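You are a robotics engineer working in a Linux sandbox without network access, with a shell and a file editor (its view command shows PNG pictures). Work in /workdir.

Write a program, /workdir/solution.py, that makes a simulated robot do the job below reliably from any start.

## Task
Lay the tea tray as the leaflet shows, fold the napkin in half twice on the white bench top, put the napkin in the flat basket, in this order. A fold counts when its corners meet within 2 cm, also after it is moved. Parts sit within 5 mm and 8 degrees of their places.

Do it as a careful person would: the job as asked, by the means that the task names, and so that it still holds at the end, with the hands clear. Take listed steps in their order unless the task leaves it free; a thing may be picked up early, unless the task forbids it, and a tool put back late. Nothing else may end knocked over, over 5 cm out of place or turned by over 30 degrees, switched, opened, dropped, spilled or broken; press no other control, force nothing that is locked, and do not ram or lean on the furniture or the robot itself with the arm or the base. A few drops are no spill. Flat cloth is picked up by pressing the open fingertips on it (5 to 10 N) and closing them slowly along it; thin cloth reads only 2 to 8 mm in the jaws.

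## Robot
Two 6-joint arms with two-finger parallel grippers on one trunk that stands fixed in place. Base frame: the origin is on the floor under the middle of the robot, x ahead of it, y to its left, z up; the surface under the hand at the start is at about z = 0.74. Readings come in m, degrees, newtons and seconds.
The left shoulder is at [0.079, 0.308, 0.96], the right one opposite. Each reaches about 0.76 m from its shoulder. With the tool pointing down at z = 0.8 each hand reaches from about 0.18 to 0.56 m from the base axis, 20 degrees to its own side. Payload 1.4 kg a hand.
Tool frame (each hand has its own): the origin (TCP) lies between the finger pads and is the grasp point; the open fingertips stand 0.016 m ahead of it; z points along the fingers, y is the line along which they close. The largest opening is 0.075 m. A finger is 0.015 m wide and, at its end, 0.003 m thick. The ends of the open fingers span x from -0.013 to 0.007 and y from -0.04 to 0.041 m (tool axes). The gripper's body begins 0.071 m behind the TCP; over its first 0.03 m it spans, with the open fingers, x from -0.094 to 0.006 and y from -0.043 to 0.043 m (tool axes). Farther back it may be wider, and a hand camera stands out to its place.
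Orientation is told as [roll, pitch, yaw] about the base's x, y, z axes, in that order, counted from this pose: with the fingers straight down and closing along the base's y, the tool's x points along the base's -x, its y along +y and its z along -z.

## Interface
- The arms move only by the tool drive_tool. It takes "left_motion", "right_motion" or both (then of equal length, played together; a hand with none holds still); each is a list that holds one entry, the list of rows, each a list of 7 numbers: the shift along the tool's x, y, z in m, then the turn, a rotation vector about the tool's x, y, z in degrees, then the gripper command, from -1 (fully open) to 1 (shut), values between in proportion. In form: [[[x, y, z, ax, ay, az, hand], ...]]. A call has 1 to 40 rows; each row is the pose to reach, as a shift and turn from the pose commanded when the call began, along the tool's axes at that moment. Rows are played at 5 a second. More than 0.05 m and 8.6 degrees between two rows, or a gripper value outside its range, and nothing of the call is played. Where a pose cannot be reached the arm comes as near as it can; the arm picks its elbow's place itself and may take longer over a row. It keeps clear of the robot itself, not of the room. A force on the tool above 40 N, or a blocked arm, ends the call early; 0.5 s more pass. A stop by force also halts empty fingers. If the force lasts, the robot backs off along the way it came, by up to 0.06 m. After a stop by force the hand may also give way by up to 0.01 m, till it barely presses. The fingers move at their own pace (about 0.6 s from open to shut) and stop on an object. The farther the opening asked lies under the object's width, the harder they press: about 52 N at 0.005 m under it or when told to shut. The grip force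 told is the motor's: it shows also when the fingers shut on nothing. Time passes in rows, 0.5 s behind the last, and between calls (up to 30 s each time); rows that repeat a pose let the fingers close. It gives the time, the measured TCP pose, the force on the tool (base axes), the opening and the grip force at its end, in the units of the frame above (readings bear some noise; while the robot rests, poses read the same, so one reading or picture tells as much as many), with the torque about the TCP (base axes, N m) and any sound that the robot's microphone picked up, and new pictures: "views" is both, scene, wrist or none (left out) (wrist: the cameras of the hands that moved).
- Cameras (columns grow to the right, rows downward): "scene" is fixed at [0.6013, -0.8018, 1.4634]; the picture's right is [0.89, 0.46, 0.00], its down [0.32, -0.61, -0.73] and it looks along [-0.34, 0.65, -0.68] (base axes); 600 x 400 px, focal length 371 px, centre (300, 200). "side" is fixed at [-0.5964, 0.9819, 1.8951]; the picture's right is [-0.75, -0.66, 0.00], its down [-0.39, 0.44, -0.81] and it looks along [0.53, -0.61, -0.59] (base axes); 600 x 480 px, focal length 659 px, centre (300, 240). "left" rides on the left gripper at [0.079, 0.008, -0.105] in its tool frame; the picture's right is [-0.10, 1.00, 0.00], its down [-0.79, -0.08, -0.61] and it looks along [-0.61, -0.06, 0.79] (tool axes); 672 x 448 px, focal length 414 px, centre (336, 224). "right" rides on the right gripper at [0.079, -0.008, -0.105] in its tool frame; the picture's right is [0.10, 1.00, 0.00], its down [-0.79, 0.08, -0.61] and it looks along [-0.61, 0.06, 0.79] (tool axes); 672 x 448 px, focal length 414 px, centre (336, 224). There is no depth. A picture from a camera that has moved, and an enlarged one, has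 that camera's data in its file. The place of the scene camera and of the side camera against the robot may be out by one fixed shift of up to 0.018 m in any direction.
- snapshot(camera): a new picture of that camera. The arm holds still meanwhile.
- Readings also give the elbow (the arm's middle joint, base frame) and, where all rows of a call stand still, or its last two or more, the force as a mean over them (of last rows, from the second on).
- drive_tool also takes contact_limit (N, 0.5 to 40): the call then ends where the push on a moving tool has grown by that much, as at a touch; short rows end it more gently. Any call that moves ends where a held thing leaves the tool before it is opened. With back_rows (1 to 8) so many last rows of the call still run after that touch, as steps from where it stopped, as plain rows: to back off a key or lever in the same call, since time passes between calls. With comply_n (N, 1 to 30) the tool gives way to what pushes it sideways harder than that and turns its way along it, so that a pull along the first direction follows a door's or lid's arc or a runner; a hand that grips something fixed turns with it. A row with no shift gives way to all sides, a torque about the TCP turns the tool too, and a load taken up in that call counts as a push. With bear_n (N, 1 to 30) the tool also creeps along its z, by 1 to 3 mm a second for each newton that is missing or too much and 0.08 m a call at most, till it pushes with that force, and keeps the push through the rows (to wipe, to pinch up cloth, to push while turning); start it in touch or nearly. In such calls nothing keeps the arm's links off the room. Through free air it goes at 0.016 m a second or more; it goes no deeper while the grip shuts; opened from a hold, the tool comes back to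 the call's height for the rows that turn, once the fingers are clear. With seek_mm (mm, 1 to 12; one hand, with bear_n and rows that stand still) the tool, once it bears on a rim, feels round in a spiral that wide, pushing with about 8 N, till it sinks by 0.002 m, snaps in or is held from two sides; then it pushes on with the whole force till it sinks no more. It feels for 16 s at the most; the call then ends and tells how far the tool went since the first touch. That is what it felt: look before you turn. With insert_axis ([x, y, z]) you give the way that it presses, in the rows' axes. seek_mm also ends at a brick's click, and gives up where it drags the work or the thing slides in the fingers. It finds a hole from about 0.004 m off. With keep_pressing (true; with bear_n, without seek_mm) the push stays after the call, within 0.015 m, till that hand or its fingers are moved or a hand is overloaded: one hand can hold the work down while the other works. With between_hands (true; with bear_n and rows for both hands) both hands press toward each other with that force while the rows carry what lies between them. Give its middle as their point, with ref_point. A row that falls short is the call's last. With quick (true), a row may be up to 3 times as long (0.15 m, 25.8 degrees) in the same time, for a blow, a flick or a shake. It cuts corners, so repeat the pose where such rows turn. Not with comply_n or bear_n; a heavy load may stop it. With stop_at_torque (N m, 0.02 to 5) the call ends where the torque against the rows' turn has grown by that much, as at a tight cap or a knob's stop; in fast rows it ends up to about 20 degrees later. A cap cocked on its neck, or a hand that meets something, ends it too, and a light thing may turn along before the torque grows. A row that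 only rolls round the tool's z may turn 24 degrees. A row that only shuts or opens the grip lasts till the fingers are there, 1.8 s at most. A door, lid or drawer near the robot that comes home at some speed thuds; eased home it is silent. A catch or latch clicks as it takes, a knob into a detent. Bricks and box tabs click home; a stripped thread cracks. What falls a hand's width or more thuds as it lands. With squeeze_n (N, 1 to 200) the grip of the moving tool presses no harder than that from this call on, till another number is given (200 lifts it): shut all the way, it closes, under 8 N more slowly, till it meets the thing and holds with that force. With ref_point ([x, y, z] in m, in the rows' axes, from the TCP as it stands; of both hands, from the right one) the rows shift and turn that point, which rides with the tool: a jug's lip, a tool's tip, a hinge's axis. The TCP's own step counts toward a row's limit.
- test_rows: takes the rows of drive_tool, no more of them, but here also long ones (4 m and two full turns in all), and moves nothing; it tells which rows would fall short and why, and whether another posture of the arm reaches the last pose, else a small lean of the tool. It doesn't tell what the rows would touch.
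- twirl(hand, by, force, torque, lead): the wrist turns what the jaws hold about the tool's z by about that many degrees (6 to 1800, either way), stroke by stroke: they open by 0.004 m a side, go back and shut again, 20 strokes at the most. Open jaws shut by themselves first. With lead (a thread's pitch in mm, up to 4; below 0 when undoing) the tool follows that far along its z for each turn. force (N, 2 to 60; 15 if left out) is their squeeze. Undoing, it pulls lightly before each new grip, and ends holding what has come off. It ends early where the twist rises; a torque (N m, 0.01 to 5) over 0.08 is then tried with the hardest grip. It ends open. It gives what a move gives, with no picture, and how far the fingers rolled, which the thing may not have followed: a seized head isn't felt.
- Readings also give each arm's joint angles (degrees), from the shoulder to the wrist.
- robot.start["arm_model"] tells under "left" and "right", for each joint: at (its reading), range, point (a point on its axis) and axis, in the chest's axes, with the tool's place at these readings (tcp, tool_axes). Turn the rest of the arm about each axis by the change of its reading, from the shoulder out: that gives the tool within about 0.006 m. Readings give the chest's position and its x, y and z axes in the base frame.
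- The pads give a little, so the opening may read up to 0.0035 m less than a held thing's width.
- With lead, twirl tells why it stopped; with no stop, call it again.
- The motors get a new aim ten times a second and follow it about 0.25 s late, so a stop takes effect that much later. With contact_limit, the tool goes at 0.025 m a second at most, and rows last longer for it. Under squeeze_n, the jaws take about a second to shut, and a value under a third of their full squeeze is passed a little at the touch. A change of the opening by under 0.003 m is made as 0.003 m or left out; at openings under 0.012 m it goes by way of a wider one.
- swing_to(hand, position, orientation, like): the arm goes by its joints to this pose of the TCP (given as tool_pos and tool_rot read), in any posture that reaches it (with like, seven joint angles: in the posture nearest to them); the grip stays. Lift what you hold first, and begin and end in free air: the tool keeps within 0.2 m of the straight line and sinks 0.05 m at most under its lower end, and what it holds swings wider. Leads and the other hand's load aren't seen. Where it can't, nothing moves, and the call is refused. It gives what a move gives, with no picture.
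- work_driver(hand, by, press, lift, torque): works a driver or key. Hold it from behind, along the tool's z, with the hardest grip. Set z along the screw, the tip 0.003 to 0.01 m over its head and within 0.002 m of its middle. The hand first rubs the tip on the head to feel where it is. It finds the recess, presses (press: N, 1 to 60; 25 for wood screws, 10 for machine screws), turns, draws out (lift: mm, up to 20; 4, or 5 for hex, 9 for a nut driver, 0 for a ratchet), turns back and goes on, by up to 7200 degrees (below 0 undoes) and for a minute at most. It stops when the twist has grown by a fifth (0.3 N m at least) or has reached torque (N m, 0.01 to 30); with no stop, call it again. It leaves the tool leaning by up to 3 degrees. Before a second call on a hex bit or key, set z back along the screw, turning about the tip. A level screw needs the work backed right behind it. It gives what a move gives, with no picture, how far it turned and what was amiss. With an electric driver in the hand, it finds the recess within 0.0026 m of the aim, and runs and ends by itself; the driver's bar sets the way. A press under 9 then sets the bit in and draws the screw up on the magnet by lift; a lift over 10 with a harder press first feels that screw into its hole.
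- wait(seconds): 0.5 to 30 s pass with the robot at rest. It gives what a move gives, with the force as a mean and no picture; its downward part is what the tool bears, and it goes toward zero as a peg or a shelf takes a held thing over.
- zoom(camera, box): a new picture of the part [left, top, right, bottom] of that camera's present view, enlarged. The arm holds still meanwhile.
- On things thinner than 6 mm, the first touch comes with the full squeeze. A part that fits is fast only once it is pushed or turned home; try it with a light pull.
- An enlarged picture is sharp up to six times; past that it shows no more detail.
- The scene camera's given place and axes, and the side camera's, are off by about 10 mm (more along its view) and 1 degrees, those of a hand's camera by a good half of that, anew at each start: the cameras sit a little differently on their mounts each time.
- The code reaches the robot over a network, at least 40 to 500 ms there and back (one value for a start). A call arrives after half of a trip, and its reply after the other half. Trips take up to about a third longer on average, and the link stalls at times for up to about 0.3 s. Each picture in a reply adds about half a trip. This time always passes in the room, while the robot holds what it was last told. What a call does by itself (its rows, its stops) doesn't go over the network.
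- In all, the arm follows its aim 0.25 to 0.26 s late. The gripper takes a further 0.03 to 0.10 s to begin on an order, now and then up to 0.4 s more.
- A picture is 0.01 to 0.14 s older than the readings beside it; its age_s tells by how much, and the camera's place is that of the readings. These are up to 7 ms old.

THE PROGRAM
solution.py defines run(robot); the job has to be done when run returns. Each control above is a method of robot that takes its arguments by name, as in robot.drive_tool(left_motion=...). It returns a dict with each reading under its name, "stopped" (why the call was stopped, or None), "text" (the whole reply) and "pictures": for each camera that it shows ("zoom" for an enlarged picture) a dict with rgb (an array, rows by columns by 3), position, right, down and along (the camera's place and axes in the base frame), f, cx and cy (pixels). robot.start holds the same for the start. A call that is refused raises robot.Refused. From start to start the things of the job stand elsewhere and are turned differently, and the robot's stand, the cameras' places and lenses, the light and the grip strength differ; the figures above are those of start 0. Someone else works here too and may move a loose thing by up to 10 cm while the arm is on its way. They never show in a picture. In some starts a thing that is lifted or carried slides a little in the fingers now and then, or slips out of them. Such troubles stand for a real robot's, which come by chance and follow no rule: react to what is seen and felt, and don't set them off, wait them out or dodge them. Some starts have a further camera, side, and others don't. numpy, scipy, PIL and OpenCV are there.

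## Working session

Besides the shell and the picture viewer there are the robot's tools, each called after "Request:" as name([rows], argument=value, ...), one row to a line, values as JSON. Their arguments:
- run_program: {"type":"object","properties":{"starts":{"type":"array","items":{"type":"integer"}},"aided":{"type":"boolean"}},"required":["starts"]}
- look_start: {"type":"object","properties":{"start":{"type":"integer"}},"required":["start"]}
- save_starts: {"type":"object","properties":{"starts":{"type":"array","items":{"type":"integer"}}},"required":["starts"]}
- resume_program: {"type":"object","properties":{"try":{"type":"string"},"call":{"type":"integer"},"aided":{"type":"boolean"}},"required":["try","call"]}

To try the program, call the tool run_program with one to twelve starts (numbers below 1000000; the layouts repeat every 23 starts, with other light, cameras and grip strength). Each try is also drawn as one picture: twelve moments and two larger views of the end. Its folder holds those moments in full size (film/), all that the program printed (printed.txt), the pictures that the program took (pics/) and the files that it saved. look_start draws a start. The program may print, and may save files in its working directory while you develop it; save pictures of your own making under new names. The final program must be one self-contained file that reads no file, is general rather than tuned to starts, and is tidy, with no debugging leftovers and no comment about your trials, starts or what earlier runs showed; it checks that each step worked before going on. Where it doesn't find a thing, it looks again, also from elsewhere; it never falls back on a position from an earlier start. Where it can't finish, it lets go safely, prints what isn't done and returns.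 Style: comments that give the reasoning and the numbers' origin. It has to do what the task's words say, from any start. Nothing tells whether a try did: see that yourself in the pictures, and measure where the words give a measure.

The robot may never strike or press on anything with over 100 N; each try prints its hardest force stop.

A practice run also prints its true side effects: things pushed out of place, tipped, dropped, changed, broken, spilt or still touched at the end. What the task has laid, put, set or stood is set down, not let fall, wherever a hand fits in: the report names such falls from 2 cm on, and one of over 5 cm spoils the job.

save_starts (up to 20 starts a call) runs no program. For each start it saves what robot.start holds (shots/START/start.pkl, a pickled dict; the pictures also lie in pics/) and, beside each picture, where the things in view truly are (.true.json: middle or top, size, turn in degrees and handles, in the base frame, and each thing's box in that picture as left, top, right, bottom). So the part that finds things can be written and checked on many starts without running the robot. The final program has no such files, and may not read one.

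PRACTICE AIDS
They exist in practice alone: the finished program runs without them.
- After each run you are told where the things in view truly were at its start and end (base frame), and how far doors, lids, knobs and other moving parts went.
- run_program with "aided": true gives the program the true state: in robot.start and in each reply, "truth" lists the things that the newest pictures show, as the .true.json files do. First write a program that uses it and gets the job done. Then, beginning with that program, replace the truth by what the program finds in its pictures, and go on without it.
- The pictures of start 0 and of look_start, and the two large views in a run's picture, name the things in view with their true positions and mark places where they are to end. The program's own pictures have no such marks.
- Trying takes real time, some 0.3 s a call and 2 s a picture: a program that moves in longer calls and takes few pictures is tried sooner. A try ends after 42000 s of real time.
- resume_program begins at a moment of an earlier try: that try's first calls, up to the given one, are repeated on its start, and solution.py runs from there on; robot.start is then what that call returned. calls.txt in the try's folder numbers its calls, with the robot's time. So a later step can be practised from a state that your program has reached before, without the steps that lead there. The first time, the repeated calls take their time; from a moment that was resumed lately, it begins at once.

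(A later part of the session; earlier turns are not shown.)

```bash
cd /workdir && cat src/10_geometry.py src/20_arm.py src/25_body.py
```

```text
from collections import namedtuple
from copy import copy
from functools import cached_property, partial
from itertools import product

import cv2
import numpy as np
from scipy.optimize import least_squares
from scipy.spatial import cKDTree
from scipy.spatial.distance import cdist
from scipy.spatial.transform import Rotation

BENCH = 0.74
UP = np.array([0.0, 0.0, 1.0])
FINGERS_DOWN = np.diag([-1.0, 1.0, -1.0])
rad = np.radians


class Trouble(Exception):
    """A step did not work; the caller may look again and retry."""


def turn(vector):
    """Rotation matrix of a rotation vector."""
    return cv2.Rodrigues(np.asarray(vector, float))[0]


def turn_of(matrix):
    """Rotation vector of a rotation matrix."""
    return Rotation.from_matrix(matrix).as_rotvec()


def about_z(angle):
    return turn([0.0, 0.0, angle])


def hand_axes(yaw, tilt):
    """Tool axes with level jaws, the fingers leaning by tilt toward the compass direction yaw."""
    return about_z(yaw) @ turn([0.0, -tilt, 0.0]) @ FINGERS_DOWN


def wrapped(angle):
    return (angle + np.pi) % (2 * np.pi) - np.pi


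def heading(vector):
    return np.arctan2(vector[1], vector[0])


def flat(angle):
    return np.array([np.cos(angle), np.sin(angle), 0.0])


def unit(vector):
    return vector / np.linalg.norm(vector, axis=-1, keepdims=True)


def at_height(point, z):
    return np.array([point[0], point[1], z])


def apart(a, b):
    """Distance of two points as seen from above."""
    return float(np.hypot(a[0] - b[0], a[1] - b[1]))


def squared_up(matrix):
    u, _, v = np.linalg.svd(matrix)
    return u @ v


# ---------------------------------------------------------------- the arms

JOINTS = [0, 1, 3, 4, 5, 6]  # the third of the seven readings is not a joint
FULL_GAP = 0.075
# Nominal place and rotation vector of each hand camera in its tool frame.
MOUNTS = {'left': ([0.0792, 0.0079, -0.1054], [-0.4969, -0.5473, 1.6017]),
          'right': ([0.0794, -0.0078, -0.1045], [-0.5336, -0.4839, 1.4153])}
# How far each joint trails its command when it slides (friction over stiffness).
FRICTION = rad([0.24, 0.65, 0.55, 0.42, 0.40, 0.40])
# The elbow is straight at 14 degrees; near that the arm can no longer correct its reach.
LEAST_ELBOW = rad(19)


class Arm:
    """Kinematics, calibration and state of one arm.

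    Joint angles are always the motors' readings. Poses are true ones: the
    wrist sits some degrees off its readings and the whole arm a few
    centimetres off its place, which `offset` and `shift` make good.
    """

    def __init__(self, start, side):
        model, chest = start['arm_model'][side], np.array(start['chest position'])
        self.side, self.sign = side, 1 if side == 'left' else -1
        self.model_at = rad(model['at'])[JOINTS]
        self.low, self.high = rad(model['range'])[JOINTS].T + rad([[2.5], [-2.5]])
        self.low[2] = LEAST_ELBOW
        self.points = np.array(model['point'])[JOINTS] + chest
        self.axes = unit(np.array(model['axis'])[JOINTS])
        self.tcp = np.array(model['tcp']) + chest
        self.tool_axes = squared_up(np.array(model['tool_axes']).T)
        self.offset, self.shift = np.zeros(6), np.zeros(3)
        self.mount, self.mount_axes = np.array(MOUNTS[side][0]), turn(MOUNTS[side][1])
        self.q = self.model_at.copy()
        self.read(start)
        self.jaws = self.gap            # the opening last asked for
        self.goal = self.q.copy()       # where the joints were last meant to go
        self.drag = np.zeros(6)         # the command's lead over that, against friction
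        self.sag = np.zeros(6)          # and against load, learnt from the readings
        self.aim = self.chain(self.q)[:2]
        self.load = None

    def chain(self, q):
        """Tool place and axes, and each joint's point and axis, of the ideal arm."""
        axes, place = np.eye(3), np.zeros(3)
        points, directions = np.empty((6, 3)), np.empty((6, 3))
        for i in range(6):
            point = self.points[i]
            points[i], directions[i] = axes @ point + place, axes @ self.axes[i]
            step = turn(self.axes[i] * (q[i] - self.model_at[i]))
            place, axes = place + axes @ (point - step @ point), axes @ step
        return axes @ self.tcp + place, axes @ self.tool_axes, points, directions

    def unchain(self, place, axes, seed, low, high):
        """Joint angles of the ideal arm for a pose, and how far they miss it."""
        q, miss = np.clip(seed, low, high), np.inf
        for _ in range(40):
            p, r, points, directions = self.chain(q)
            error = np.r_[place - p, 0.2 * turn_of(axes @ r.T)]
            before, miss = miss, np.linalg.norm(error)
            if miss < 3e-5 or abs(before - miss) < 2e-3 * miss:
                break
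            jacobian = np.vstack([np.cross(directions, p - points).T, 0.2 * directions.T])
            step = np.linalg.solve(jacobian.T @ jacobian + 1e-5 * np.eye(6), jacobian.T @ error)
            q = np.clip(q + step * min(1.0, 0.5 / (abs(step).max() + 1e-9)), low, high)
        return q, miss

    def joints_read_at(self, place, axes):
        """Joint readings behind a pose reading, which is finer than they are."""
        return self.unchain(place, axes, self.q, self.low - 0.08, self.high + 0.08)[0]

    def read(self, reply):
        self.q = rad(reply[self.side + '_joint angles'])[JOINTS]
        axes = Rotation.from_euler('xyz', reply[self.side + '_tool_rot'], degrees=True).as_matrix()
        self.q = self.joints_read_at(np.array(reply[self.side + '_tool_pos']), axes @ FINGERS_DOWN)
        self.gap = reply[self.side + '_finger_gap']
        self.force = np.array(reply[self.side + '_force'])

    def pose(self, q=None):
        place, axes = self.chain((self.q if q is None else q) + self.offset)[:2]
        return place + self.shift, axes

    def bearing(self, place):
        """Compass direction and distance of a place from the shoulder's upright axis."""
        way = place - self.shift - self.points[0]
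        return heading(way), np.hypot(way[0], way[1])

    def solve(self, place, axes, seed=None):
        """Joint readings that put the tool truly at this pose, or None."""
        if seed is None:
            azimuth = self.bearing(place)[0]
            twist = wrapped(heading(axes[:, 1]) - np.pi / 2 - azimuth)
            seed = np.array([-self.sign * azimuth, 0.6, 1.4, 0.9, np.pi / 2, self.sign * twist])
        q, miss = self.unchain(place - self.shift, axes, seed + self.offset,
                               self.low + self.offset, self.high + self.offset)
        return q - self.offset if miss < 3e-4 else None

    def rows(self, track, gaps):
        """drive_tool rows for a track of joint angles, led ahead by friction and sag."""
        place, axes = self.aim
        rows = []
        for q, gap in zip(track, gaps):
            self.drag = np.clip(self.drag + 6 * (q - self.goal), -FRICTION, FRICTION)
            self.goal = q
            self.aim = self.chain(np.clip(q + self.drag + self.sag, self.low - 0.035, self.high + 0.035))[:2]
            rows.append([*(axes.T @ (self.aim[0] - place)), *np.degrees(turn_of(axes.T @ self.aim[1])),
                         np.clip(1 - 2 * gap / FULL_GAP, -1, 1)])
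        self.jaws = gaps[-1]
        return [[[float(value) for value in row] for row in rows]]

    def learn_miss(self):
        """Lead the next command by what the last one missed; a joint that must turn back crosses its friction."""
        miss = self.goal - self.q
        back = (miss * self.drag < 0) & (abs(miss) > rad(0.12))
        self.drag[back] = 0.5 * FRICTION[back] * np.sign(miss[back])
        self.sag = np.clip(self.sag + 0.9 * miss, -rad(4), rad(4))


class Body:
    """Moves the arms and takes their pictures."""

    def __init__(self, robot):
        self.robot = robot
        self.left, self.right = self.arms = Arm(robot.start, 'left'), Arm(robot.start, 'right')

    def other(self, arm):
        return self.right if arm is self.left else self.left

    def take(self, reply):
        for arm in self.arms:
            arm.read(reply)
        return reply

    def play(self, tracks, gaps=None, **options):
        """Play joint tracks ({arm: rows}) of equal length; gaps gives each arm's opening, row by row."""
        count = len(next(iter(tracks.values())))
        gaps = {arm: np.broadcast_to((gaps or {}).get(arm, arm.jaws), count) for arm in tracks}
        for first in range(0, count, 40):
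            part = slice(first, first + 40)
            motions = {arm.side + '_motion': arm.rows(tracks[arm][part], gaps[arm][part]) for arm in tracks}
            reply = self.take(self.robot.drive_tool(**motions, **options))
            if reply['stopped'] or 'out of reach' in reply['text']:
                for arm in tracks:
                    self.lose_aim(arm)
                return False
        return True

    @staticmethod
    def lose_aim(arm):
        """After a stop the robot's command lies about where the arm is."""
        arm.goal, arm.drag, arm.sag = arm.q.copy(), np.zeros(6), np.zeros(6)
        arm.aim = arm.chain(arm.q)[:2]

    def renew_aim(self, arm):
        """In free air, command the present pose outright, so that the command is known again."""
        place, axes = arm.chain(arm.q)[:2]
        angles = Rotation.from_matrix(axes @ FINGERS_DOWN).as_euler('xyz', degrees=True)
        self.lose_aim(arm)
        try:
            self.take(self.robot.swing_to(hand=arm.side, position=place.tolist(), orientation=angles.tolist(),
                                          like=np.insert(np.degrees(arm.q), 2, 0.0).tolist()))
        except self.robot.Refused:
            pass

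    def settle(self, arms, within=0.001, tries=4):
        """Nudge the command till the readings are at the goal."""
        for _ in range(tries):
            off = [arm for arm in arms if np.linalg.norm(arm.pose()[0] - arm.pose(arm.goal)[0]) > within]
            if not off:
                break
            for arm in off:
                arm.learn_miss()
            self.play({arm: [arm.goal] for arm in off})

    def look(self, arm):
        picture = self.robot.snapshot(camera=arm.side)['pictures'][arm.side]
        return View(picture, arm)


def paced(arm, corners, step, sweep=rad(6.5)):
    """Rows through joint postures, at most `step` metres and `sweep` apart, easing in and out."""
    fine = np.vstack([corners[:1]] + [np.linspace(a, b, 2 + int(abs(b - a).max() / 0.1))[1:]
                                      for a, b in zip(corners, corners[1:])])
    poses = [arm.pose(q) for q in fine]
    lengths = [max(np.linalg.norm(b[0] - a[0]) / step, np.linalg.norm(turn_of(b[1] @ a[1].T)) / sweep, 1e-6)
               for a, b in zip(poses, poses[1:])]
    along = np.r_[0, np.cumsum(lengths)]
    count = int(np.ceil(along[-1] + 1))
    speeds = np.minimum(1, 0.5 * np.minimum(np.arange(1, count + 1), np.arange(count, 0, -1)))
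    marks = np.cumsum(speeds) / speeds.sum() * along[-1]
    return np.array([np.interp(marks, along, column) for column in fine.T]).T


def straight(arm, start, place, axes, spacing=0.015):
    """Postures along a straight line from posture `start` to a pose, or None."""
    p, r = arm.pose(start)
    swing = turn_of(axes @ r.T)
    count = int(max(np.linalg.norm(place - p) / spacing, np.linalg.norm(swing) / 0.12)) + 1
    track = [start]
    for t in np.arange(1, count + 1) / count:
        track.append(arm.solve(p + t * (place - p), turn(t * swing) @ r, track[-1]))
        if track[-1] is None:
            return None
    return track
```

```bash
cd /workdir && cat src/30_view.py src/35_calibrate.py
```

```text
# ---------------------------------------------------------------- pictures

class View:
    """A picture with its camera. For a hand camera the pose follows the arm's calibration."""

    def __init__(self, picture, arm=None):
        self.rgb = np.asarray(picture['rgb'])[..., :3]
        self.f, self.centre = picture['f'], np.array([picture['cx'], picture['cy']])
        self.size = np.array(self.rgb.shape[1::-1])
        self.place = np.array(picture['position'], float)
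        self.axes = squared_up(np.array([picture['right'], picture['down'], picture['along']]).T)
        self.arm, self.tints = arm, {}
        if arm:
            tool = self.axes @ turn(MOUNTS[arm.side][1]).T
            self.q = arm.joints_read_at(self.place - tool @ MOUNTS[arm.side][0], tool)
            self.gap = arm.gap
            self.recalibrate()

    def recalibrate(self):
        place, axes = self.arm.pose(self.q)
        self.place, self.axes = place + axes @ self.arm.mount, axes @ self.arm.mount_axes

    def moved(self, place, axes):
        """The same picture, taken for one from another camera pose."""
        other = copy(self)
        other.place, other.axes = place, axes
        return other

    def changed(self, change):
        return self.moved(self.place + change[:3], turn(change[3:]) @ self.axes)

    def pixels(self, points):
        local = (np.asarray(points) - self.place) @ self.axes
        return self.centre + self.f * local[..., :2] / np.maximum(local[..., 2:], 1e-3)

    def edge(self, points, ways, outward):
        """Pixels of points on edges that run along `ways`, and the edges' outward normals in the picture."""
        pixels = self.pixels(points)
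        normals = unit(self.pixels(points + 1e-4 * ways) - pixels + 1e-12)[:, ::-1] * [1, -1]
        return pixels, normals * np.sign(((self.pixels(points + 1e-4 * outward) - pixels) * normals).sum(axis=1))[:, None]

    def rays(self, pixels):
        local = (np.asarray(pixels, float) - self.centre) / self.f
        return np.concatenate([local, np.ones_like(local[..., :1])], axis=-1) @ self.axes.T

    def on_level(self, pixels, z):
        rays = self.rays(pixels)
        return self.place + rays * (z - self.place[2]) / np.minimum(rays[..., 2:], -1e-3)

    def inside(self, pixels, margin=2):
        return ((pixels > margin) & (pixels < self.size - margin)).all(axis=-1)

    @cached_property
    def clear(self):
        """1 where the picture shows the room, 0 where the camera's own gripper is in the way."""
        mask = np.ones(self.rgb.shape[:2], np.uint8)
        if self.arm:
            outlines = finger_pixels(self, self.arm.mount, self.arm.mount_axes, FINGER_SHADOW)
            for outline in outlines:
                cv2.fillPoly(mask, [np.round(outline).astype(np.int32)], 0)
            mask[int(outlines[:, 0, 1].min()) - 45:] = 0
            mask = cv2.erode(mask, np.ones((5, 5), np.uint8))
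        return mask.astype(np.float32)

    def shows(self, pixels, margin=2):
        return self.inside(pixels, margin) & (sample(self.clear, pixels) > 0.99)

    @cached_property
    def colour(self):
        """The picture with its cast and exposure taken out: the white bench is about (1, 1, 1)."""
        rgb = self.rgb.astype(np.float32) + 2
        some = rgb[::4, ::4][self.clear[::4, ::4] > 0]
        grey = some[some.min(axis=1) > 0.8 * some.max(axis=1)]
        if len(grey) < 200:
            return rgb / 170
        return rgb / np.median(grey[grey[:, 1] >= np.percentile(grey[:, 1], 60)], axis=0)

    def from_above(self, image, grid, z):
        """An image of this view, redrawn on a grid of places (..., 2) at height z; 0 where unseen."""
        pixels = self.pixels(np.concatenate([grid, np.full(grid.shape[:-1] + (1,), z)], axis=-1))
        return sample(image * self.clear, pixels) * self.inside(pixels)


def grid_over(low, high, step):
    return np.stack(np.meshgrid(np.arange(low[0], high[0], step), np.arange(low[1], high[1], step),
                                indexing='ij'), axis=-1)


def ramp(values, zero, one):
    return np.clip((values - zero) / (one - zero), 0, 1).astype(np.float32)


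def sample(image, pixels):
    """Image values at sub-pixel places; the last axis is the colour, if there is one."""
    where = np.asarray(pixels, np.float32).reshape(-1, pixels.shape[-2], 2) - 0.5
    values = cv2.remap(image, where, None, cv2.INTER_LINEAR, borderMode=cv2.BORDER_REPLICATE)
    return values.reshape(pixels.shape[:-1] + image.shape[2:])


def peak_of(curves):
    """Sub-sample place and height of each row's highest point."""
    rows = np.arange(len(curves))
    best = curves[:, 1:-1].argmax(axis=1) + 1
    a, b, c = curves[rows, best - 1], curves[rows, best], curves[rows, best + 1]
    return best + np.clip(0.5 * (a - c) / np.minimum(a - 2 * b + c, -1e-9), -0.5, 0.5), b


def across(pixels, normals, reach):
    """Half-pixel steps along the normals, and the places that they lead to."""
    steps = np.arange(-reach, reach + 0.25, 0.5)
    return steps, pixels[:, None] + normals[:, None] * steps[:, None]


# ---------------------------------------------------------------- calibration

# The edge of a finger as its own camera sees it (tool frame, y from the finger's inner face):
# up the far side, across the tip, down the near side.
FINGER_EDGE = np.array([[-0.0478, 0.0020, -0.0332], [-0.0179, 0.0001, 0.0012], [-0.0054, 0.0002, 0.0155],
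                        [0.0049, 0.0001, 0.0154], [0.0057, 0.0027, 0.0161], [0.0069, 0.0069, -0.0132],
                        [0.0083, 0.0212, -0.0509]])
FINGER_SHADOW = np.vstack([FINGER_EDGE, [[0.009, 0.026, -0.066], [-0.02, 0.026, -0.075], [-0.06, 0.002, -0.06]]])
FINGERTIP = 0.016

# The tray's rings in its own frame (x, y, radius of the 6 mm wide band's middle), from the
# leaflet's view from above: teapot, tin, three cups.
RINGS = np.array([[-0.045, 0.035, 0.0376], [0.075, 0.050, 0.0271],
                  [-0.075, -0.058, 0.0246], [0.0, -0.058, 0.0246], [0.075, -0.058, 0.0246]])
RING_LEVEL = BENCH + 0.015
TRAY_FLOOR, TRAY_RIM = BENCH + 0.008, BENCH + 0.016
TRAY_HALF = np.array([0.12, 0.10])
BASKET_HALF, BASKET_FLOOR, BASKET_RIM = 0.0975, BENCH + 0.004, BENCH + 0.028
SEARCH_STEP = 0.004

Sighting = namedtuple('Sighting', 'view landmark seen weights')


def finger_pixels(view, mount, mount_axes, shape=FINGER_EDGE):
    both = np.array([shape * [1, side, 1] + [0, side * view.gap / 2, 0] for side in (1, -1)])
    local = (both - mount) @ mount_axes
    return view.centre + view.f * local[..., :2] / local[..., 2:]


def find_mount(arm, views):
    """Set the camera's true place on the gripper from the dark fingers' outline in its pictures.

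    The views must have the same opening. Each pixel's brightest value among them is used,
    so that the fingers stand out wherever some picture has a light ground behind them.
    """
    bright = np.max([view.rgb.astype(np.float32).mean(axis=2) for view in views], axis=0)
    counts = [8, 4, 3, 2, 6, 12]
    piece = np.repeat(np.arange(6), counts)
    share = np.concatenate([0.05 + 0.9 * (np.arange(n) + 0.5) / n for n in counts])[:, None]
    mount, mount_axes = np.array(MOUNTS[arm.side][0]), turn(MOUNTS[arm.side][1])

    def outline(change):
        corners = finger_pixels(views[0], mount + change[:3], turn(change[3:]) @ mount_axes)
        way = corners[:, piece + 1] - corners[:, piece]
        normals = unit(way)[..., ::-1] * [[[1, -1]], [[-1, 1]]]
        return (corners[:, piece] + way * share).reshape(-1, 2), normals.reshape(-1, 2)

    def contrast(change):
        pixels, normals = outline(change)
        outer, inner = sample(bright, np.array([pixels + 6 * normals, pixels - 6 * normals])) + 8
        return np.clip(np.log(outer / inner), -0.3, 0.7).mean()

    sideways = np.arange(-0.016, 0.017, 0.002)
    change = max((np.r_[mount_axes @ [x, y, z], 0, 0, 0] for x in sideways for y in sideways
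                  for z in np.arange(-0.016, 0.017, 0.004)), key=contrast)
    for reach in (9, 6, 4, 3):
        pixels, normals = outline(change)
        steps, places = across(pixels, normals, reach)
        values = sample(bright, places)
        at, rise = peak_of((values[:, 3:] - values[:, :-3]) / values.max(axis=1, keepdims=True))
        edges = pixels + normals * (steps[0] + 0.5 * at + 0.75)[:, None]
        good = (rise > 0.12) & (values[:, :3].mean(axis=1) < 0.7 * values[:, -3:].mean(axis=1)) & (pixels[:, 1] < 360)

        def misfit(x):
            p, n = outline(x)
            return np.r_[((edges - p) * n).sum(axis=1)[good] / 0.4, x[:3] / 0.005, x[3:] / 0.007]
        fit = least_squares(misfit, change, loss='soft_l1', x_scale=0.001)
        change = fit.x
    if (abs(fit.fun[:-6]) < 2).sum() < 40:
        raise Trouble(f'the {arm.side} fingers are not clear in their camera')
    arm.mount, arm.mount_axes = mount + change[:3], turn(change[3:]) @ mount_axes


class Landmark:
    """A rigid thing lying on the bench, by which a camera can tell where it is."""
    level = BENCH

    def __init__(self, x, y, yaw):
        self.place, self.yaw = np.array([x, y, self.level]), yaw
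        self.axes = about_z(yaw)

    def local(self, points):
        return (points - self.place) @ self.axes

    def sight(self, view):
        """The camera's pose in this thing's frame, and the weights of its six errors."""
        seen = view.moved(self.local(view.place), self.axes.T @ view.axes)
        leeway = np.repeat([0.03, 0.08], 3)
        change = self.rough_change(seen, leeway)
        for reach in self.reaches:
            seen = seen.changed(change)
            misses = self.measure(seen, reach)
            fit = least_squares(lambda x: np.r_[misses(seen.changed(x)), x / leeway], np.zeros(6),
                                loss='soft_l1', x_scale=0.01)
            change = fit.x
        if np.median(abs(fit.fun[:-6])) > 0.8:
            raise Trouble('the landmark does not fit')
        # The joints' play (0.6 mm, 0.15 degrees) comes on top of what the picture leaves open.
        spread = np.linalg.inv(fit.jac.T @ fit.jac) + np.diag(np.repeat([0.0006, 0.0026], 3) ** 2)
        return Sighting(view, self, seen.changed(change), np.linalg.inv(np.linalg.cholesky(spread)))

    @classmethod
    def best_match(cls, grid, yaws, scales, score_for):
        """The highest of score_for(places of a kernel in the thing's frame) over the grid, and the thing there."""
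        around = grid_over([-0.16, -0.16], [0.161, 0.161], SEARCH_STEP)
        best = (-1.0, None)
        for yaw in rad(yaws):
            for scale in scales:
                score = sum(cv2.filter2D(image, -1, (part / part.sum()).astype(np.float32), borderType=0)
                            for image, part in score_for(around @ about_z(yaw)[:2, :2] / scale))
                at = np.unravel_index(score.argmax(), score.shape)
                if score[at] > best[0]:
                    best = (float(score[at]), cls(*grid[at], yaw))
        return best


def goldness(view):
    red, green, blue = np.moveaxis(view.colour, -1, 0)
    return np.maximum(0, np.minimum(green - blue, 2.2 * (green - 0.55 * red)))


def off_rings(points):
    """Signed distance of tray-frame points from the nearest ring's middle line."""
    misses = np.linalg.norm(points[..., None, :2] - RINGS[:, :2], axis=-1) - RINGS[:, 2]
    return np.take_along_axis(misses, abs(misses).argmin(axis=-1)[..., None], -1)[..., 0]


class Tray(Landmark):
    level, reaches = RING_LEVEL, (0.009, 0.007, 0.007)

    def ring(self, index):
        """The spot on the tray's floor in the middle of a ring."""
        return at_height(self.place + self.axes @ [*RINGS[index, :2], 0], TRAY_FLOOR)

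    @classmethod
    def search(cls, view):
        """Best match of gold rings on a dark ground in this view: (score up to 1, tray)."""
        grid = grid_over([0.0, -0.4], [0.8, 0.9], SEARCH_STEP)
        gold = ramp(goldness(view), 0.08, 0.2)
        dark = ramp(view.colour.max(axis=2), 0.75, 0.5) * (1 - gold)
        gold, dark = (view.from_above(image, grid, RING_LEVEL) for image in (gold, dark))
        gold_nearby = cv2.GaussianBlur(cv2.dilate(gold, np.ones((2, 2))), (0, 0), 0.8)

        def score_for(local):
            miss = abs(off_rings(local))
            return ((0.65 * gold_nearby, miss < 0.003),
                    (0.35 * dark - 0.8 * gold, (miss > 0.010) & (abs(local) < TRAY_HALF - 0.006).all(axis=-1)))
        return cls.best_match(grid, np.arange(0, 360, 5), (0.93, 1.0, 1.07) if view.arm else (1.0,), score_for)

    @staticmethod
    def rough_change(seen, leeway):
        gold = np.argwhere((goldness(seen) > 0.14) & (seen.clear > 0))[:, ::-1] + 0.5
        gold = gold[abs(off_rings(seen.on_level(gold, 0))) < 0.016]
        if len(gold) < 150:
            raise Trouble('no rings in view')
        gold = gold[::len(gold) // 600 + 1]
        return least_squares(lambda x: np.r_[off_rings(seen.changed(x).on_level(gold, 0)) / 0.003, x / leeway],
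                             np.zeros(6), loss='cauchy', x_scale=0.01).x

    @staticmethod
    def measure(seen, reach):
        """Find the rings' middle lines; gives the function that tells a camera pose's misfit to them."""
        angles = np.arange(48) * np.pi / 24
        rings = np.repeat(RINGS, 48, axis=0)
        outward = np.tile(np.c_[np.cos(angles), np.sin(angles), 0 * angles], (5, 1))
        middles = rings * [1, 1, 0] + outward * rings[:, 2:]
        steps = np.arange(-reach, reach + 1e-6, 0.0003)
        pixels = seen.pixels(middles[:, None] + outward[:, None] * steps[:, None])
        gold = sample(goldness(seen), pixels)
        top = gold.max(axis=1, keepdims=True) + 1e-6
        band = ramp(gold / top, 0.35, 0.65)
        width, middle = band.sum(axis=1) * 0.0003, (band * steps).sum(axis=1) / (band.sum(axis=1) + 1e-6)
        ends = sample(seen.colour.max(axis=2), pixels[:, [0, -1]]).max(axis=1)
        good = (seen.shows(pixels).all(axis=1) & (top[:, 0] > 0.1) & (band[:, [0, -1]].max(axis=1) == 0)
                & (width > 0.004) & (width < 0.009) & (ends < 0.8))
        if (good.reshape(5, -1).sum(axis=1) >= 15).sum() < 3:
            raise Trouble('too few rings in view')
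        found, rings = seen.pixels(middles + outward * middle[:, None])[good], rings[good]
        return lambda view: (np.linalg.norm((view.on_level(found, 0) - rings)[:, :2], axis=1) - rings[:, 2]) / 0.0005


class Basket(Landmark):
    reaches = (22, 10, 5, 3)

    @classmethod
    def search(cls, view):
        """Best match of a tan square in this view: (score up to 1, basket)."""
        grid = grid_over([0.0, -0.9], [0.8, 0.5], SEARCH_STEP)
        tan = view.from_above(ramp(goldness(view) / view.colour.max(axis=2), 0.12, 0.22), grid, BENCH + 0.016)

        def score_for(local):
            out = abs(local).max(axis=-1) - BASKET_HALF
            return (tan, out < 0), (-0.7 * tan, (out > 0.008) & (out < 0.024))
        return cls.best_match(grid, np.arange(-45, 45, 5), (1.05,), score_for)

    @staticmethod
    def rough_change(seen, leeway):
        return np.zeros(6)

    @staticmethod
    def measure(seen, reach):
        """Find the outline, which is a wall's foot where the camera sees its outside and else its rim."""
        outward = np.repeat([flat(angle) for angle in np.arange(4) * np.pi / 2], 30, axis=0)
        way = np.cross(UP, outward)
        points = outward * BASKET_HALF + way * np.tile(np.linspace(-0.08, 0.08, 30), 4)[:, None]
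        points[:, 2] = np.where(outward @ seen.place > BASKET_HALF, 0, BASKET_RIM - BENCH)
        pixels, normals = seen.edge(points, way, outward)
        steps, places = across(pixels, normals, reach + 2)
        tan = sample(goldness(seen), places)
        beyond = np.maximum.accumulate(tan[:, ::-1], axis=1)[:, ::-1]
        at, drop = peak_of(np.where(beyond[:, 4:] < 0.6 * tan[:, :-4].max(axis=1, keepdims=True),
                                    tan[:, :-4] - tan[:, 4:], 0))
        good = (drop > 0.05) & seen.shows(places).all(axis=1)
        if (good.reshape(4, -1).sum(axis=1) >= 8).sum() < 3:
            raise Trouble('too little of the basket in view')
        found = pixels + normals * (steps[0] + 0.5 * at + 1)[:, None]
        return lambda view: ((view.pixels(points) - found) * normals).sum(axis=1)[good] / 0.7


def fit_arm(arm, sightings, loose):
    """Set an arm's offsets, and the places of the `loose` landmarks, from sightings; gives each one's misfit.

    Only the wrist may be far off. The first arm also fixes the common frame, by leaving
    its hand, in the middle of its workspace, where the readings put it.
    """
    usual = np.array([0.0, 0.3, 1.6, 1.2, np.pi / 2, 0.0])
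    usual_place = arm.chain(usual)[0]
    before = [np.r_[thing.place[:2], thing.yaw] for thing in loose]

    def misfit(x):
        arm.offset, arm.shift = x[:6], x[6:9]
        for thing, was, change in zip(loose, before, x[9:].reshape(-1, 3)):
            thing.__init__(*(was + change))
        errors = []
        for view, thing, seen, weights in sightings:
            view.recalibrate()
            errors.append(weights @ np.r_[thing.local(view.place) - seen.place,
                                          turn_of(thing.axes.T @ view.axes @ seen.axes.T)])
        return np.r_[np.concatenate(errors), x[:6] / rad([0.3, 0.3, 0.3, 6, 6, 6]),
                     (arm.pose(usual)[0] - usual_place) / 0.01, x[9:] / 0.3]
    fit = least_squares(misfit, np.r_[arm.offset, arm.shift, np.zeros(3 * len(loose))],
                        x_scale=0.01, loss='soft_l1', f_scale=2)
    return np.sqrt((misfit(fit.x)[:6 * len(sightings)].reshape(-1, 6) ** 2).mean(axis=1))
```

```bash
cd /workdir && cat src/40_shapes.py src/45_parts.py src/47_leaflet.py src/50_room.py
```

```text
# ---------------------------------------------------------------- the parts' shapes

class Lathe:
    """A solid of revolution: (radius, height) corners from the bottom up, about an axis in the part's frame."""

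    def __init__(self, corners, origin=(0, 0, 0), axis=UP):
        corners = np.array(corners, float)
        self.corners = np.vstack([[0, corners[0, 1]], corners, [0, corners[-1, 1]]])
        self.normals = unit(np.diff(self.corners, axis=0))[:, ::-1] * [1, -1]
        self.origin, axis = np.array(origin, float), unit(np.array(axis, float))
        sideways = unit(np.cross([0.6, 0.8, 0.0], axis))
        self.axes = np.array([sideways, np.cross(axis, sideways), axis]).T

    def at(self, radius, height, angles):
        ring = np.stack(np.broadcast_arrays(radius * np.cos(angles), radius * np.sin(angles), height), axis=-1)
        return ring @ self.axes.T

    def contour(self, eye, spacing):
        """Points where the surface turns away from the eye, with the edge's direction and the outward normal."""
        eye = self.axes.T @ (eye - self.origin)
        distance, toward = np.hypot(eye[0], eye[1]) + 1e-9, heading(eye)
        found = []
        for i, (out, up) in enumerate(self.normals):
            (r0, z0), (r1, z1) = self.corners[i:i + 2]
            cosine = (out * r0 - up * (eye[2] - z0)) / (out * distance + 1e-12)
            if abs(cosine) < 1:
                count = max(1, int(round(np.hypot(r1 - r0, z1 - z0) / spacing)))
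                t = np.tile((np.arange(count) + 0.5) / count, 2)
                angles = toward + np.repeat([1, -1], count) * np.arccos(cosine)
                found.append((self.at(r0 + t * (r1 - r0), z0 + t * (z1 - z0), angles),
                              self.at(r1 - r0, z1 - z0, angles), self.at(out, up, angles)))
            if i:
                angles = np.linspace(0, 2 * np.pi, max(8, int(2 * np.pi * r0 / spacing)), endpoint=False)
                pair = self.normals[i - 1:i + 1]
                facing = pair[:, :1] * (distance * np.cos(angles - toward) - r0) + pair[:, 1:] * (eye[2] - z0)
                angles = angles[facing[0] * facing[1] < 0]
                found.append((self.at(r0, z0, angles), self.at(1, 0, angles + np.pi / 2),
                              self.at(*pair.sum(axis=0), angles)))
        points, ways, normals = map(np.vstack, zip(*found))
        return points + self.origin, unit(ways), normals

    def skin(self, spacing=0.005):
        """Points spread evenly over the surface."""
        along = np.r_[0, np.cumsum(np.linalg.norm(np.diff(self.corners, axis=0), axis=1))]
        marks = np.union1d(np.arange(0, along[-1], spacing), along)
        return self.origin + np.vstack([
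            self.at(radius, height, np.linspace(0, 2 * np.pi, int(2 * np.pi * radius / spacing) + 1, endpoint=False))
            for radius, height in zip(*(np.interp(marks, along, column) for column in self.corners.T))])

    def hoops(self, count=40):
        angles = np.linspace(0, 2 * np.pi, count, endpoint=False)
        return self.origin + self.at(self.corners[1:-1, :1], self.corners[1:-1, 1:], angles)


class Shape:
    """A part: its solids, and circles that show as edges inside its outline (radius, height, near half only)."""

    def __init__(self, solids, circles=()):
        self.solids, self.circles = solids, circles
        self.radius, self.height = solids[0].corners.max(axis=0)
        self.skin = np.vstack([solid.skin() for solid in solids])

    def paint(self, mask, pixels_of, value=1):
        for solid in self.solids:
            hoops = np.round(16 * (pixels_of(solid.hoops()) - 0.5)).clip(-1e6, 1e6).astype(np.int32)
            for lower, upper in zip(hoops, hoops[1:]):
                cv2.fillConvexPoly(mask, cv2.convexHull(np.vstack([lower, upper])), value, shift=4)

    def edges(self, view, place, axes, spacing=0.003):
        """Visible edge points in the part's frame, their pixels, outward picture normals, and which are outline."""
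        def pixels_of(points):
            return view.pixels(place + points @ axes.T)
        eye = axes.T @ (view.place - place)
        found = [solid.contour(eye, spacing) for solid in self.solids]
        outer = sum(len(points) for points, _, _ in found)
        for radius, height, near_half in self.circles:
            angles = np.linspace(-1, 1, int(2 * np.pi * radius / spacing), endpoint=False) * np.pi
            angles = heading(eye) + (angles[abs(angles) < 1.15] if near_half else angles)
            out = np.c_[np.cos(angles), np.sin(angles), 0 * angles]
            found.append((out * radius + height * UP, np.cross(UP, out), out))
        points, ways, outward = map(np.vstack, zip(*found))
        pixels, normals = view.edge(place + points @ axes.T, ways @ axes.T, outward @ axes.T)
        # An outline point counts only where no other bit of the part covers it.
        low = pixels.min(axis=0) - 4
        zoom = 300 / (pixels.max(axis=0) + 4 - low).max()
        mask = np.zeros((300, 300), np.uint8)
        self.paint(mask, lambda p: (pixels_of(p) - low) * zoom)
        beyond = ((pixels - low) * zoom + 2.5 * normals).astype(int).clip(0, 299)
        outline = np.arange(len(points)) < outer
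        keep = ~outline | (mask[beyond[:, 1], beyond[:, 0]] == 0)
        return points[keep], pixels[keep], normals[keep], outline[keep]


def rod(start, end, start_radius, end_radius):
    way = np.subtract(end, start)
    return Lathe([(start_radius, 0), (end_radius, np.linalg.norm(way))], start, way)


def millimetres(values):
    return np.array(values, float) / 1000


# A way to hold a part: the point of it that comes between the pads, how far ahead of the TCP
# it lies there, its width, and the hand's headings in the part's frame (None: any).
Grip = namedtuple('Grip', 'point ahead width headings')
# Tint: the windows of red over green and of green over blue, as shares of the brightest
# channel, in which the part's colours lie once the bench is made white.
Kind = namedtuple('Kind', 'name shape tints grip squeeze')
CLAY = [((0.26, 0.75), (0.04, 0.19))]

# Profiles (radius, height) in mm, measured on the parts' outlines in enlarged pictures.
TEAPOT = Kind('teapot', Shape(
    [Lathe(millimetres([(30.8, 0), (32.9, 6.5), (42.6, 19), (44.8, 25.2), (44.3, 42.6), (39, 50.7), (28.9, 59.3),
                        (29.3, 66)])),
     rod((0.041, 0, 0.0366), (0.085, 0, 0.053), 0.0065, 0.0113),       # handle
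     rod((0, 0.042, 0.0276), (0, 0.059, 0.040), 0.0088, 0.0067),       # spout
     rod((0, 0.059, 0.040), (0, 0.0706, 0.0622), 0.0067, 0.0048)],
    [(0.0265, 0.0657, False)]), CLAY, Grip(np.array([0.066, 0, 0.046]), 0.002, 0.019, (0, np.pi)), 45)
STRAINER = Kind('strainer', Shape(
    [Lathe(millimetres([(24, 0), (24.5, 35), (29, 35), (29, 37)]))], [(0.021, 0.0367, False), (0.029, 0.0357, True)]),
    [((-0.09, 0.02), (-0.15, -0.035))], Grip(0.036 * UP, 0.007, 0.058, None), 15)
LID = Kind('lid', Shape(
    [Lathe(millimetres([(19, 0), (19, 6.5), (29, 6.8), (29, 8.7), (18, 13), (5.5, 15), (7.5, 24), (4.8, 27)]))]),
    CLAY, Grip(0.024 * UP, 0.009, 0.015, None), 20)
TIN = Kind('tin', Shape(
    [Lathe(millimetres([(21.8, 0), (21.8, 53), (22.5, 53), (22.5, 67.2), (20.7, 69)]))], [(0.0226, 0.0532, True)]),
    [((0.28, 0.6), (0.16, 0.32)), ((-0.35, -0.05), (-0.6, -0.16))], Grip(0.054 * UP, 0.0, 0.045, None), 15)
CUP = Kind('cup', Shape(
    [Lathe(millimetres([(18.7, 0), (21, 7.9), (25.9, 18.6), (27.8, 52.9), (25.2, 56)]))], [(0.0249, 0.056, False)]),
    [((-0.3, -0.055), (0.02, 0.22))], Grip(0.047 * UP, 0.0, 0.055, None), 15)


def tint_of(view, kind):
    """Per pixel, 1 for this kind of part's colour and 0 for any other."""
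    if kind.name not in view.tints:
        colour = cv2.GaussianBlur(view.colour, (0, 0), 0.8)
        shares = -np.diff(colour, axis=2) / colour.max(axis=2, keepdims=True)
        view.tints[kind.name] = np.max([
            np.prod([ramp(np.minimum(shares[..., i] - low, high - shares[..., i]), -0.015, 0.015)
                     for i, (low, high) in enumerate(windows)], axis=0) for windows in kind.tints], axis=0)
    return view.tints[kind.name]


class Part:
    """A part at a pose: `place` is the middle of its foot."""

    def __init__(self, kind, place, axes=np.eye(3)):
        self.kind, self.place, self.axes = kind, np.array(place, float), axes
        self.score = 0.0

    @property
    def yaw(self):
        return heading(self.axes[:, 0])

    @property
    def middle(self):
        return self.at(self.kind.shape.height / 2 * UP)

    def at(self, points):
        return self.place + points @ self.axes.T

    def changed(self, change):
        """The part shifted, and turned about its middle."""
        axes = turn(change[3:]) @ self.axes
        return Part(self.kind, self.middle + change[:3] - axes[:, 2] * self.kind.shape.height / 2, axes)

    def mask(self, view):
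        mask = np.zeros(view.rgb.shape[:2], np.uint8)
        if (self.middle - view.place) @ view.axes[:, 2] > 0.04:
            self.kind.shape.paint(mask, lambda points: view.pixels(self.at(points)))
        return mask

    def trace(self, view, reach, free):
        """Seek the part's edges within `reach` metres of where they should be, wherever `free` is 1."""
        points, pixels, normals, outline = self.kind.shape.edges(view, self.place, self.axes)
        scale = view.f / np.linalg.norm(self.middle - view.place)
        steps, places = across(pixels, normals, max(reach * scale, 1.5) + 1.5)
        sideways = normals[:, None, ::-1] * [1, -1]
        colour = sum(sample(view.colour, places + k * sideways) for k in (-1, 0, 1)) / 3
        contrast = (np.linalg.norm(colour[:, 3:] - colour[:, :-3], axis=2)
                    / (0.3 + (colour[:, 3:] + colour[:, :-3]).mean(axis=2)))
        # A shadow's edge is as sharp as the part's, but the part's colour does not end there.
        inner, outer = (sample(tint_of(view, self.kind), places + k * normals[:, None])[:, 2:-1] for k in (-3, 2.5))
        weight = np.where(outline[:, None], 0.15 + np.clip(inner - outer, 0, 1), 0.6)
        offsets = steps[:-3] + 0.75
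        at, strength = peak_of(contrast * weight * np.exp(-0.5 * (offsets / offsets[-1]) ** 2))
        seen = (view.inside(places) & (sample(free, places) > 0.99)).all(axis=1)
        return points, pixels + normals * (offsets[0] + 0.5 * at)[:, None], normals, seen, strength > 0.025, scale

    def fitted(self, view, leeway, others=(), reach=0.010):
        """The pose near this one that fits the picture best; its score (0 to 1) tells how well.

        `leeway` gives how far off its three shifts and three turns may be; `others` may hide it.
        """
        free = view.clear.copy()
        for other in others:
            if np.linalg.norm(other.middle - view.place) < np.linalg.norm(self.middle - view.place):
                free[cv2.dilate(other.mask(view), np.ones((3, 3))) > 0] = 0
        change, part = np.zeros(6), self
        for share in (1, 0.6, 0.35, 0.2, 0.15):
            points, found, normals, seen, sharp, scale = part.trace(view, share * reach, free)
            if (seen & sharp).sum() < 15:
                return Part(self.kind, self.place, self.axes)
            blur = 0.5 + 0.2 * share * reach * scale

            def misses(x):
                return ((view.pixels(self.changed(x).at(points)) - found) * normals).sum(axis=1)[seen & sharp]
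            change = least_squares(lambda x: np.r_[misses(x) / blur, 1.5 * x / leeway], change, x_scale=leeway,
                                   loss=partial(lenient, count=(seen & sharp).sum()), ftol=1e-3).x
            part = self.changed(change)
        inside = (part.mask(view) > 0) & (free > 0)
        fill = tint_of(view, self.kind)[inside].mean() if inside.any() else 0.0
        hits = (abs(misses(change)) < 0.7 + 0.0005 * scale).sum() / max(seen.sum(), 0.5 * len(seen))
        part.score = float(hits * min(1.0, fill / 0.55))
        return part


def lenient(squares, count):
    """Cauchy's loss for the first `count` misfits, so that stray edges do not count; plain squares for the rest."""
    edge = np.arange(len(squares)) < count
    slope = np.where(edge, 1 / (1 + squares), 1.0)
    return np.array([np.where(edge, np.log1p(squares), squares), slope, -(edge * slope) ** 2])


def standing(kind, shift=0.01, height=0.002):
    """The leeway of an upright part on a known level."""
    return np.array([shift, shift, height, 1e-3, 1e-3, 0.2 if kind is TEAPOT else 1e-3])


def handle_heading(view, place):
    """The teapot's yaw at which its handle and spout cover the most clay colour."""
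    tint, body = tint_of(view, TEAPOT), np.zeros(view.rgb.shape[:2], np.uint8)
    Shape(TEAPOT.shape.solids[:1]).paint(body, lambda points: view.pixels(place + points))
    worth = (tint - 0.4) * view.clear * (cv2.dilate(body, np.ones((5, 5))) == 0)
    return max(rad(np.arange(0, 360, 8)), key=lambda yaw: worth[Part(TEAPOT, place, about_z(yaw)).mask(view) > 0].sum())


def search_parts(kind, view, low, high, level=BENCH, others=()):
    """Upright parts of a kind that stand on a level between two corners, best first.

    A part stands where its colour is seen through every one of its cross-sections.
    """
    grid, profile = grid_over(low, high, SEARCH_STEP), kind.shape.solids[0].corners[1:-1]
    heights = kind.shape.height * np.array([0.28, 0.33] if kind is LID else [0.2, 0.55, 0.95])
    cover = 0
    for height in heights:
        radius = np.interp(height, profile[:, 1], profile[:, 0])
        disc = np.linalg.norm(grid_over([-0.048] * 2, [0.049] * 2, SEARCH_STEP), axis=-1) < radius
        cover = cover + cv2.filter2D(view.from_above(tint_of(view, kind), grid, level + height), -1,
                                     (disc / disc.sum() / len(heights)).astype(np.float32), borderType=0)
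    found = []
    for _ in range(5):
        at = np.unravel_index(cover.argmax(), cover.shape)
        if cover[at] < 0.3:
            break
        cover[np.linalg.norm(grid - grid[at], axis=-1) < 1.5 * kind.shape.radius] = 0
        place = at_height(grid[at], level)
        part = Part(kind, place, about_z(handle_heading(view, place) if kind is TEAPOT else 0))
        found.append(part.fitted(view, standing(kind), others))
    return sorted(found, key=lambda part: -part.score)


class Leaflet:
    """The leaflet's board, known by the middle of its foot; it leans away from the robot."""
    HALF, DEPTH, HEIGHT = 0.21, 0.19, 0.265

    def __init__(self, x, y, yaw):
        self.place, self.axes = np.array([x, y, BENCH]), about_z(yaw)

    def distance(self, points):
        """Roughly how far points are from the board; with none found yet, from wherever it may stand."""
        x, y, z = ((points - self.place) @ self.axes if self else (points - [0.62, 0, BENCH]) * [1, 0, 1]).T
        ahead = (z * Leaflet.DEPTH - x * Leaflet.HEIGHT) / np.hypot(Leaflet.DEPTH, Leaflet.HEIGHT)
        return np.linalg.norm(np.maximum(np.c_[ahead, abs(y) - Leaflet.HALF, z - Leaflet.HEIGHT], 0), axis=1)


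# ---------------------------------------------------------------- keeping clear

def finger_balls():
    """Balls (x, y, z, radius) that fill one finger, in the tool frame with y from its inner face."""
    balls = []
    for z in (0.014, 0.008, 0.001, -0.008, -0.019, -0.032, -0.047, -0.062):
        radius = np.interp(z, [-0.07, -0.051, -0.013, 0.016], [0.026, 0.021, 0.007, 0.003]) / 2
        far = np.interp(z, [-0.065, -0.033, 0.001, 0.016], [-0.09, -0.048, -0.018, -0.0054])
        count = int((0.006 - far) / max(2.5 * radius, 0.008)) + 1
        balls += [(x, radius, z, radius) for x in np.linspace(far + radius, 0.006 - radius, count)]
    return np.array(balls)


FINGER_BALLS = finger_balls()
# The gripper's body, the wrist behind it (0.044 off the TCP) and the camera's rod, with some room to spare.
HAND_BALLS = np.array([(x, y, -0.09, 0.022) for x in (-0.076, -0.044, -0.012) for y in (-0.028, 0, 0.028)]
                      + [(-0.044, 0, z, 0.04) for z in (-0.125, -0.16, -0.2)]
                      + [(x, 0, -0.116, 0.012) for x in (0.005, 0.025, 0.045, 0.065)])
# The slab that carries the shoulders, as the robot's own reach test bounds it.
SLAB_FRONT, SLAB_TOP, SLAB_HALF = 0.15, 0.85, 0.52


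def arm_balls(arm, q, gap):
    """Balls that fill the arm from its elbow on: (centres, radii), the fingers' first."""
    place, axes, joints, _ = arm.chain(q + arm.offset)
    finger = FINGER_BALLS + [0, gap / 2, 0, 0]
    camera = np.r_[arm.mount - 0.009 * arm.mount_axes[:, 2], 0.017]
    hand = np.vstack([finger, finger * [1, -1, 1, 1], HAND_BALLS, camera])
    motor = joints[5] + 0.065 * unit(np.cross(np.cross(axes[:, 2], joints[4] - joints[5]), axes[:, 2])) + 0.03 * -axes[:, 2]
    links = np.vstack([motor, np.linspace(joints[3], joints[2], 6), np.linspace(joints[2], joints[1], 6)[1:4]])
    return np.vstack([place + hand[:, :3] @ axes.T, links]) + arm.shift, np.r_[hand[:, 3], np.full(len(links), 0.045)]


def rim_points(landmark, half, top):
    """Points along the top of a landmark's rectangular rim."""
    t = np.linspace(-1, 1, 60)
    square = np.vstack([np.c_[t, 0 * t + side][:, ::way] for side in (-1, 1) for way in (-1, 1)])
    return np.c_[landmark.place[:2] + square * half @ landmark.axes[:2, :2].T, np.full(len(square), top)]


class Room:
    """What is known to stand on the bench, and the ways round it."""

    def __init__(self, body):
        self.body, self.parts = body, []
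        self.tray = self.basket = self.leaflet = None

    def gauge(self, arm, near=(), load=None, alone=False):
        """A function that tells the least distance of the arm (posture, opening) from everything.

        The parts in `near` are being worked on and may come 8 mm closer. `load` gives the
        points, in the tool frame, of what is carried. `alone` leaves the other arm out.
        """
        things = [part.at(part.kind.shape.skin) for part in self.parts if part not in near and part is not arm.load]
        things += [rim_points(thing, half, top) for thing, half, top
                   in ((self.tray, TRAY_HALF, TRAY_RIM), (self.basket, BASKET_HALF, BASKET_RIM)) if thing]
        trees = [(cKDTree(np.vstack(points)), allowance) for points, allowance
                 in ((things, 0.0), ([part.at(part.kind.shape.skin) for part in near], 0.008)) if points]
        other = self.body.other(arm)
        other_centres, other_radii = arm_balls(other, other.goal, other.jaws)
        own = np.arange(len(other_radii)) < len(other_radii) - 3

        def clearance(q, gap):
            centres, radii = arm_balls(arm, q, gap)
            distances = [] if alone else [(cdist(centres, other_centres) - radii[:, None] - other_radii).min() - 0.01]
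            centres, radii = centres[own], radii[own]
            distances.append((centres[2 * len(FINGER_BALLS):, 2] - radii[2 * len(FINGER_BALLS):]).min() - BENCH)
            distances.append(centres[:, 2].min() - BENCH + 0.012)
            if load is not None:
                place, axes = arm.pose(q)
                centres, radii = np.vstack([centres, place + load @ axes.T]), np.r_[radii, np.zeros(len(load))]
            x, y, z = centres.T
            beyond = np.maximum(np.c_[x - SLAB_FRONT, abs(y) - SLAB_HALF, z - SLAB_TOP], 0)
            posts = np.maximum(np.hypot(x - 0.06, abs(y) - 0.3) - 0.05, z - 1.0)
            for gaps in (np.linalg.norm(beyond, axis=1), posts, Leaflet.distance(self.leaflet, centres),
                         *(tree.query(centres, distance_upper_bound=0.1)[0] + more for tree, more in trees)):
                distances.append((gaps - radii).min())
            return min(distances)
        return clearance

    def route(self, arm, goal, gap, upright=None, load=None, floor=0.0):
        """Postures from where the arm is to `goal` that keep clear, as low as can be, or None.

        `upright` is a direction in the tool frame that has to stay vertical on the way,
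        and `floor` the least height for the TCP.
        """
        clearance = self.gauge(arm, load=load)
        start = arm.goal
        need = min(0.015, 0.8 * clearance(start, gap), 0.8 * clearance(goal, gap))
        lowest = max(floor, min(arm.pose(start)[0][2], arm.pose(goal)[0][2]))
        for rise, detour in sorted(product((0, 0.02, 0.04, 0.06, 0.085, 0.12, 0.16), (0, -0.06, 0.06, -0.13, 0.13, -0.2)),
                                   key=lambda option: option[0] + 0.22 * abs(option[1])):
            up, down = (lifted(arm, q, lowest + rise) for q in (start, goal))
            level = up and down and sweep(arm, up[-1], down[-1], detour, upright)
            if level and all(clearance(q, gap) > need for q in level + up + down):
                return up + level + down[::-1]
        return None


def lifted(arm, q, z):
    """Postures that raise the TCP to a height, drawing back toward the shoulder if reach runs out."""
    place, axes = arm.pose(q)
    if place[2] > z - 0.002:
        return [q]
    for back in (0, 0.01, 0.025, 0.05, 0.09):
        track = straight(arm, q, at_height(place, z) - back * flat(arm.bearing(place)[0]), axes)
        if track:
            return track
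    return None


def sweep(arm, start, end, detour, upright):
    """Postures that follow the joints' way but keep the height, bowed outward by `detour`, or None."""
    (p, r), (end_place, end_axes) = arm.pose(start), arm.pose(end)
    count = int(max((np.linalg.norm(end_place - p) + 2 * abs(detour)) / 0.02, abs(end - start).max() / 0.1)) + 2
    track = []
    for t in np.arange(1, count) / count:
        q = start + t * (end - start)
        if detour or upright is not None or arm.pose(q)[0][2] < min(p[2], end_place[2]):
            place, axes = arm.pose(q)
            place = at_height(place, p[2] + t * (end_place[2] - p[2]))
            if upright is not None:
                axes = turn(np.cross(axes @ upright, UP)) @ axes
            q = arm.solve(place + detour * np.sin(np.pi * t) * flat(arm.bearing(place)[0]), axes, q)
            if q is None:
                return None
        track.append(q)
    return track
```

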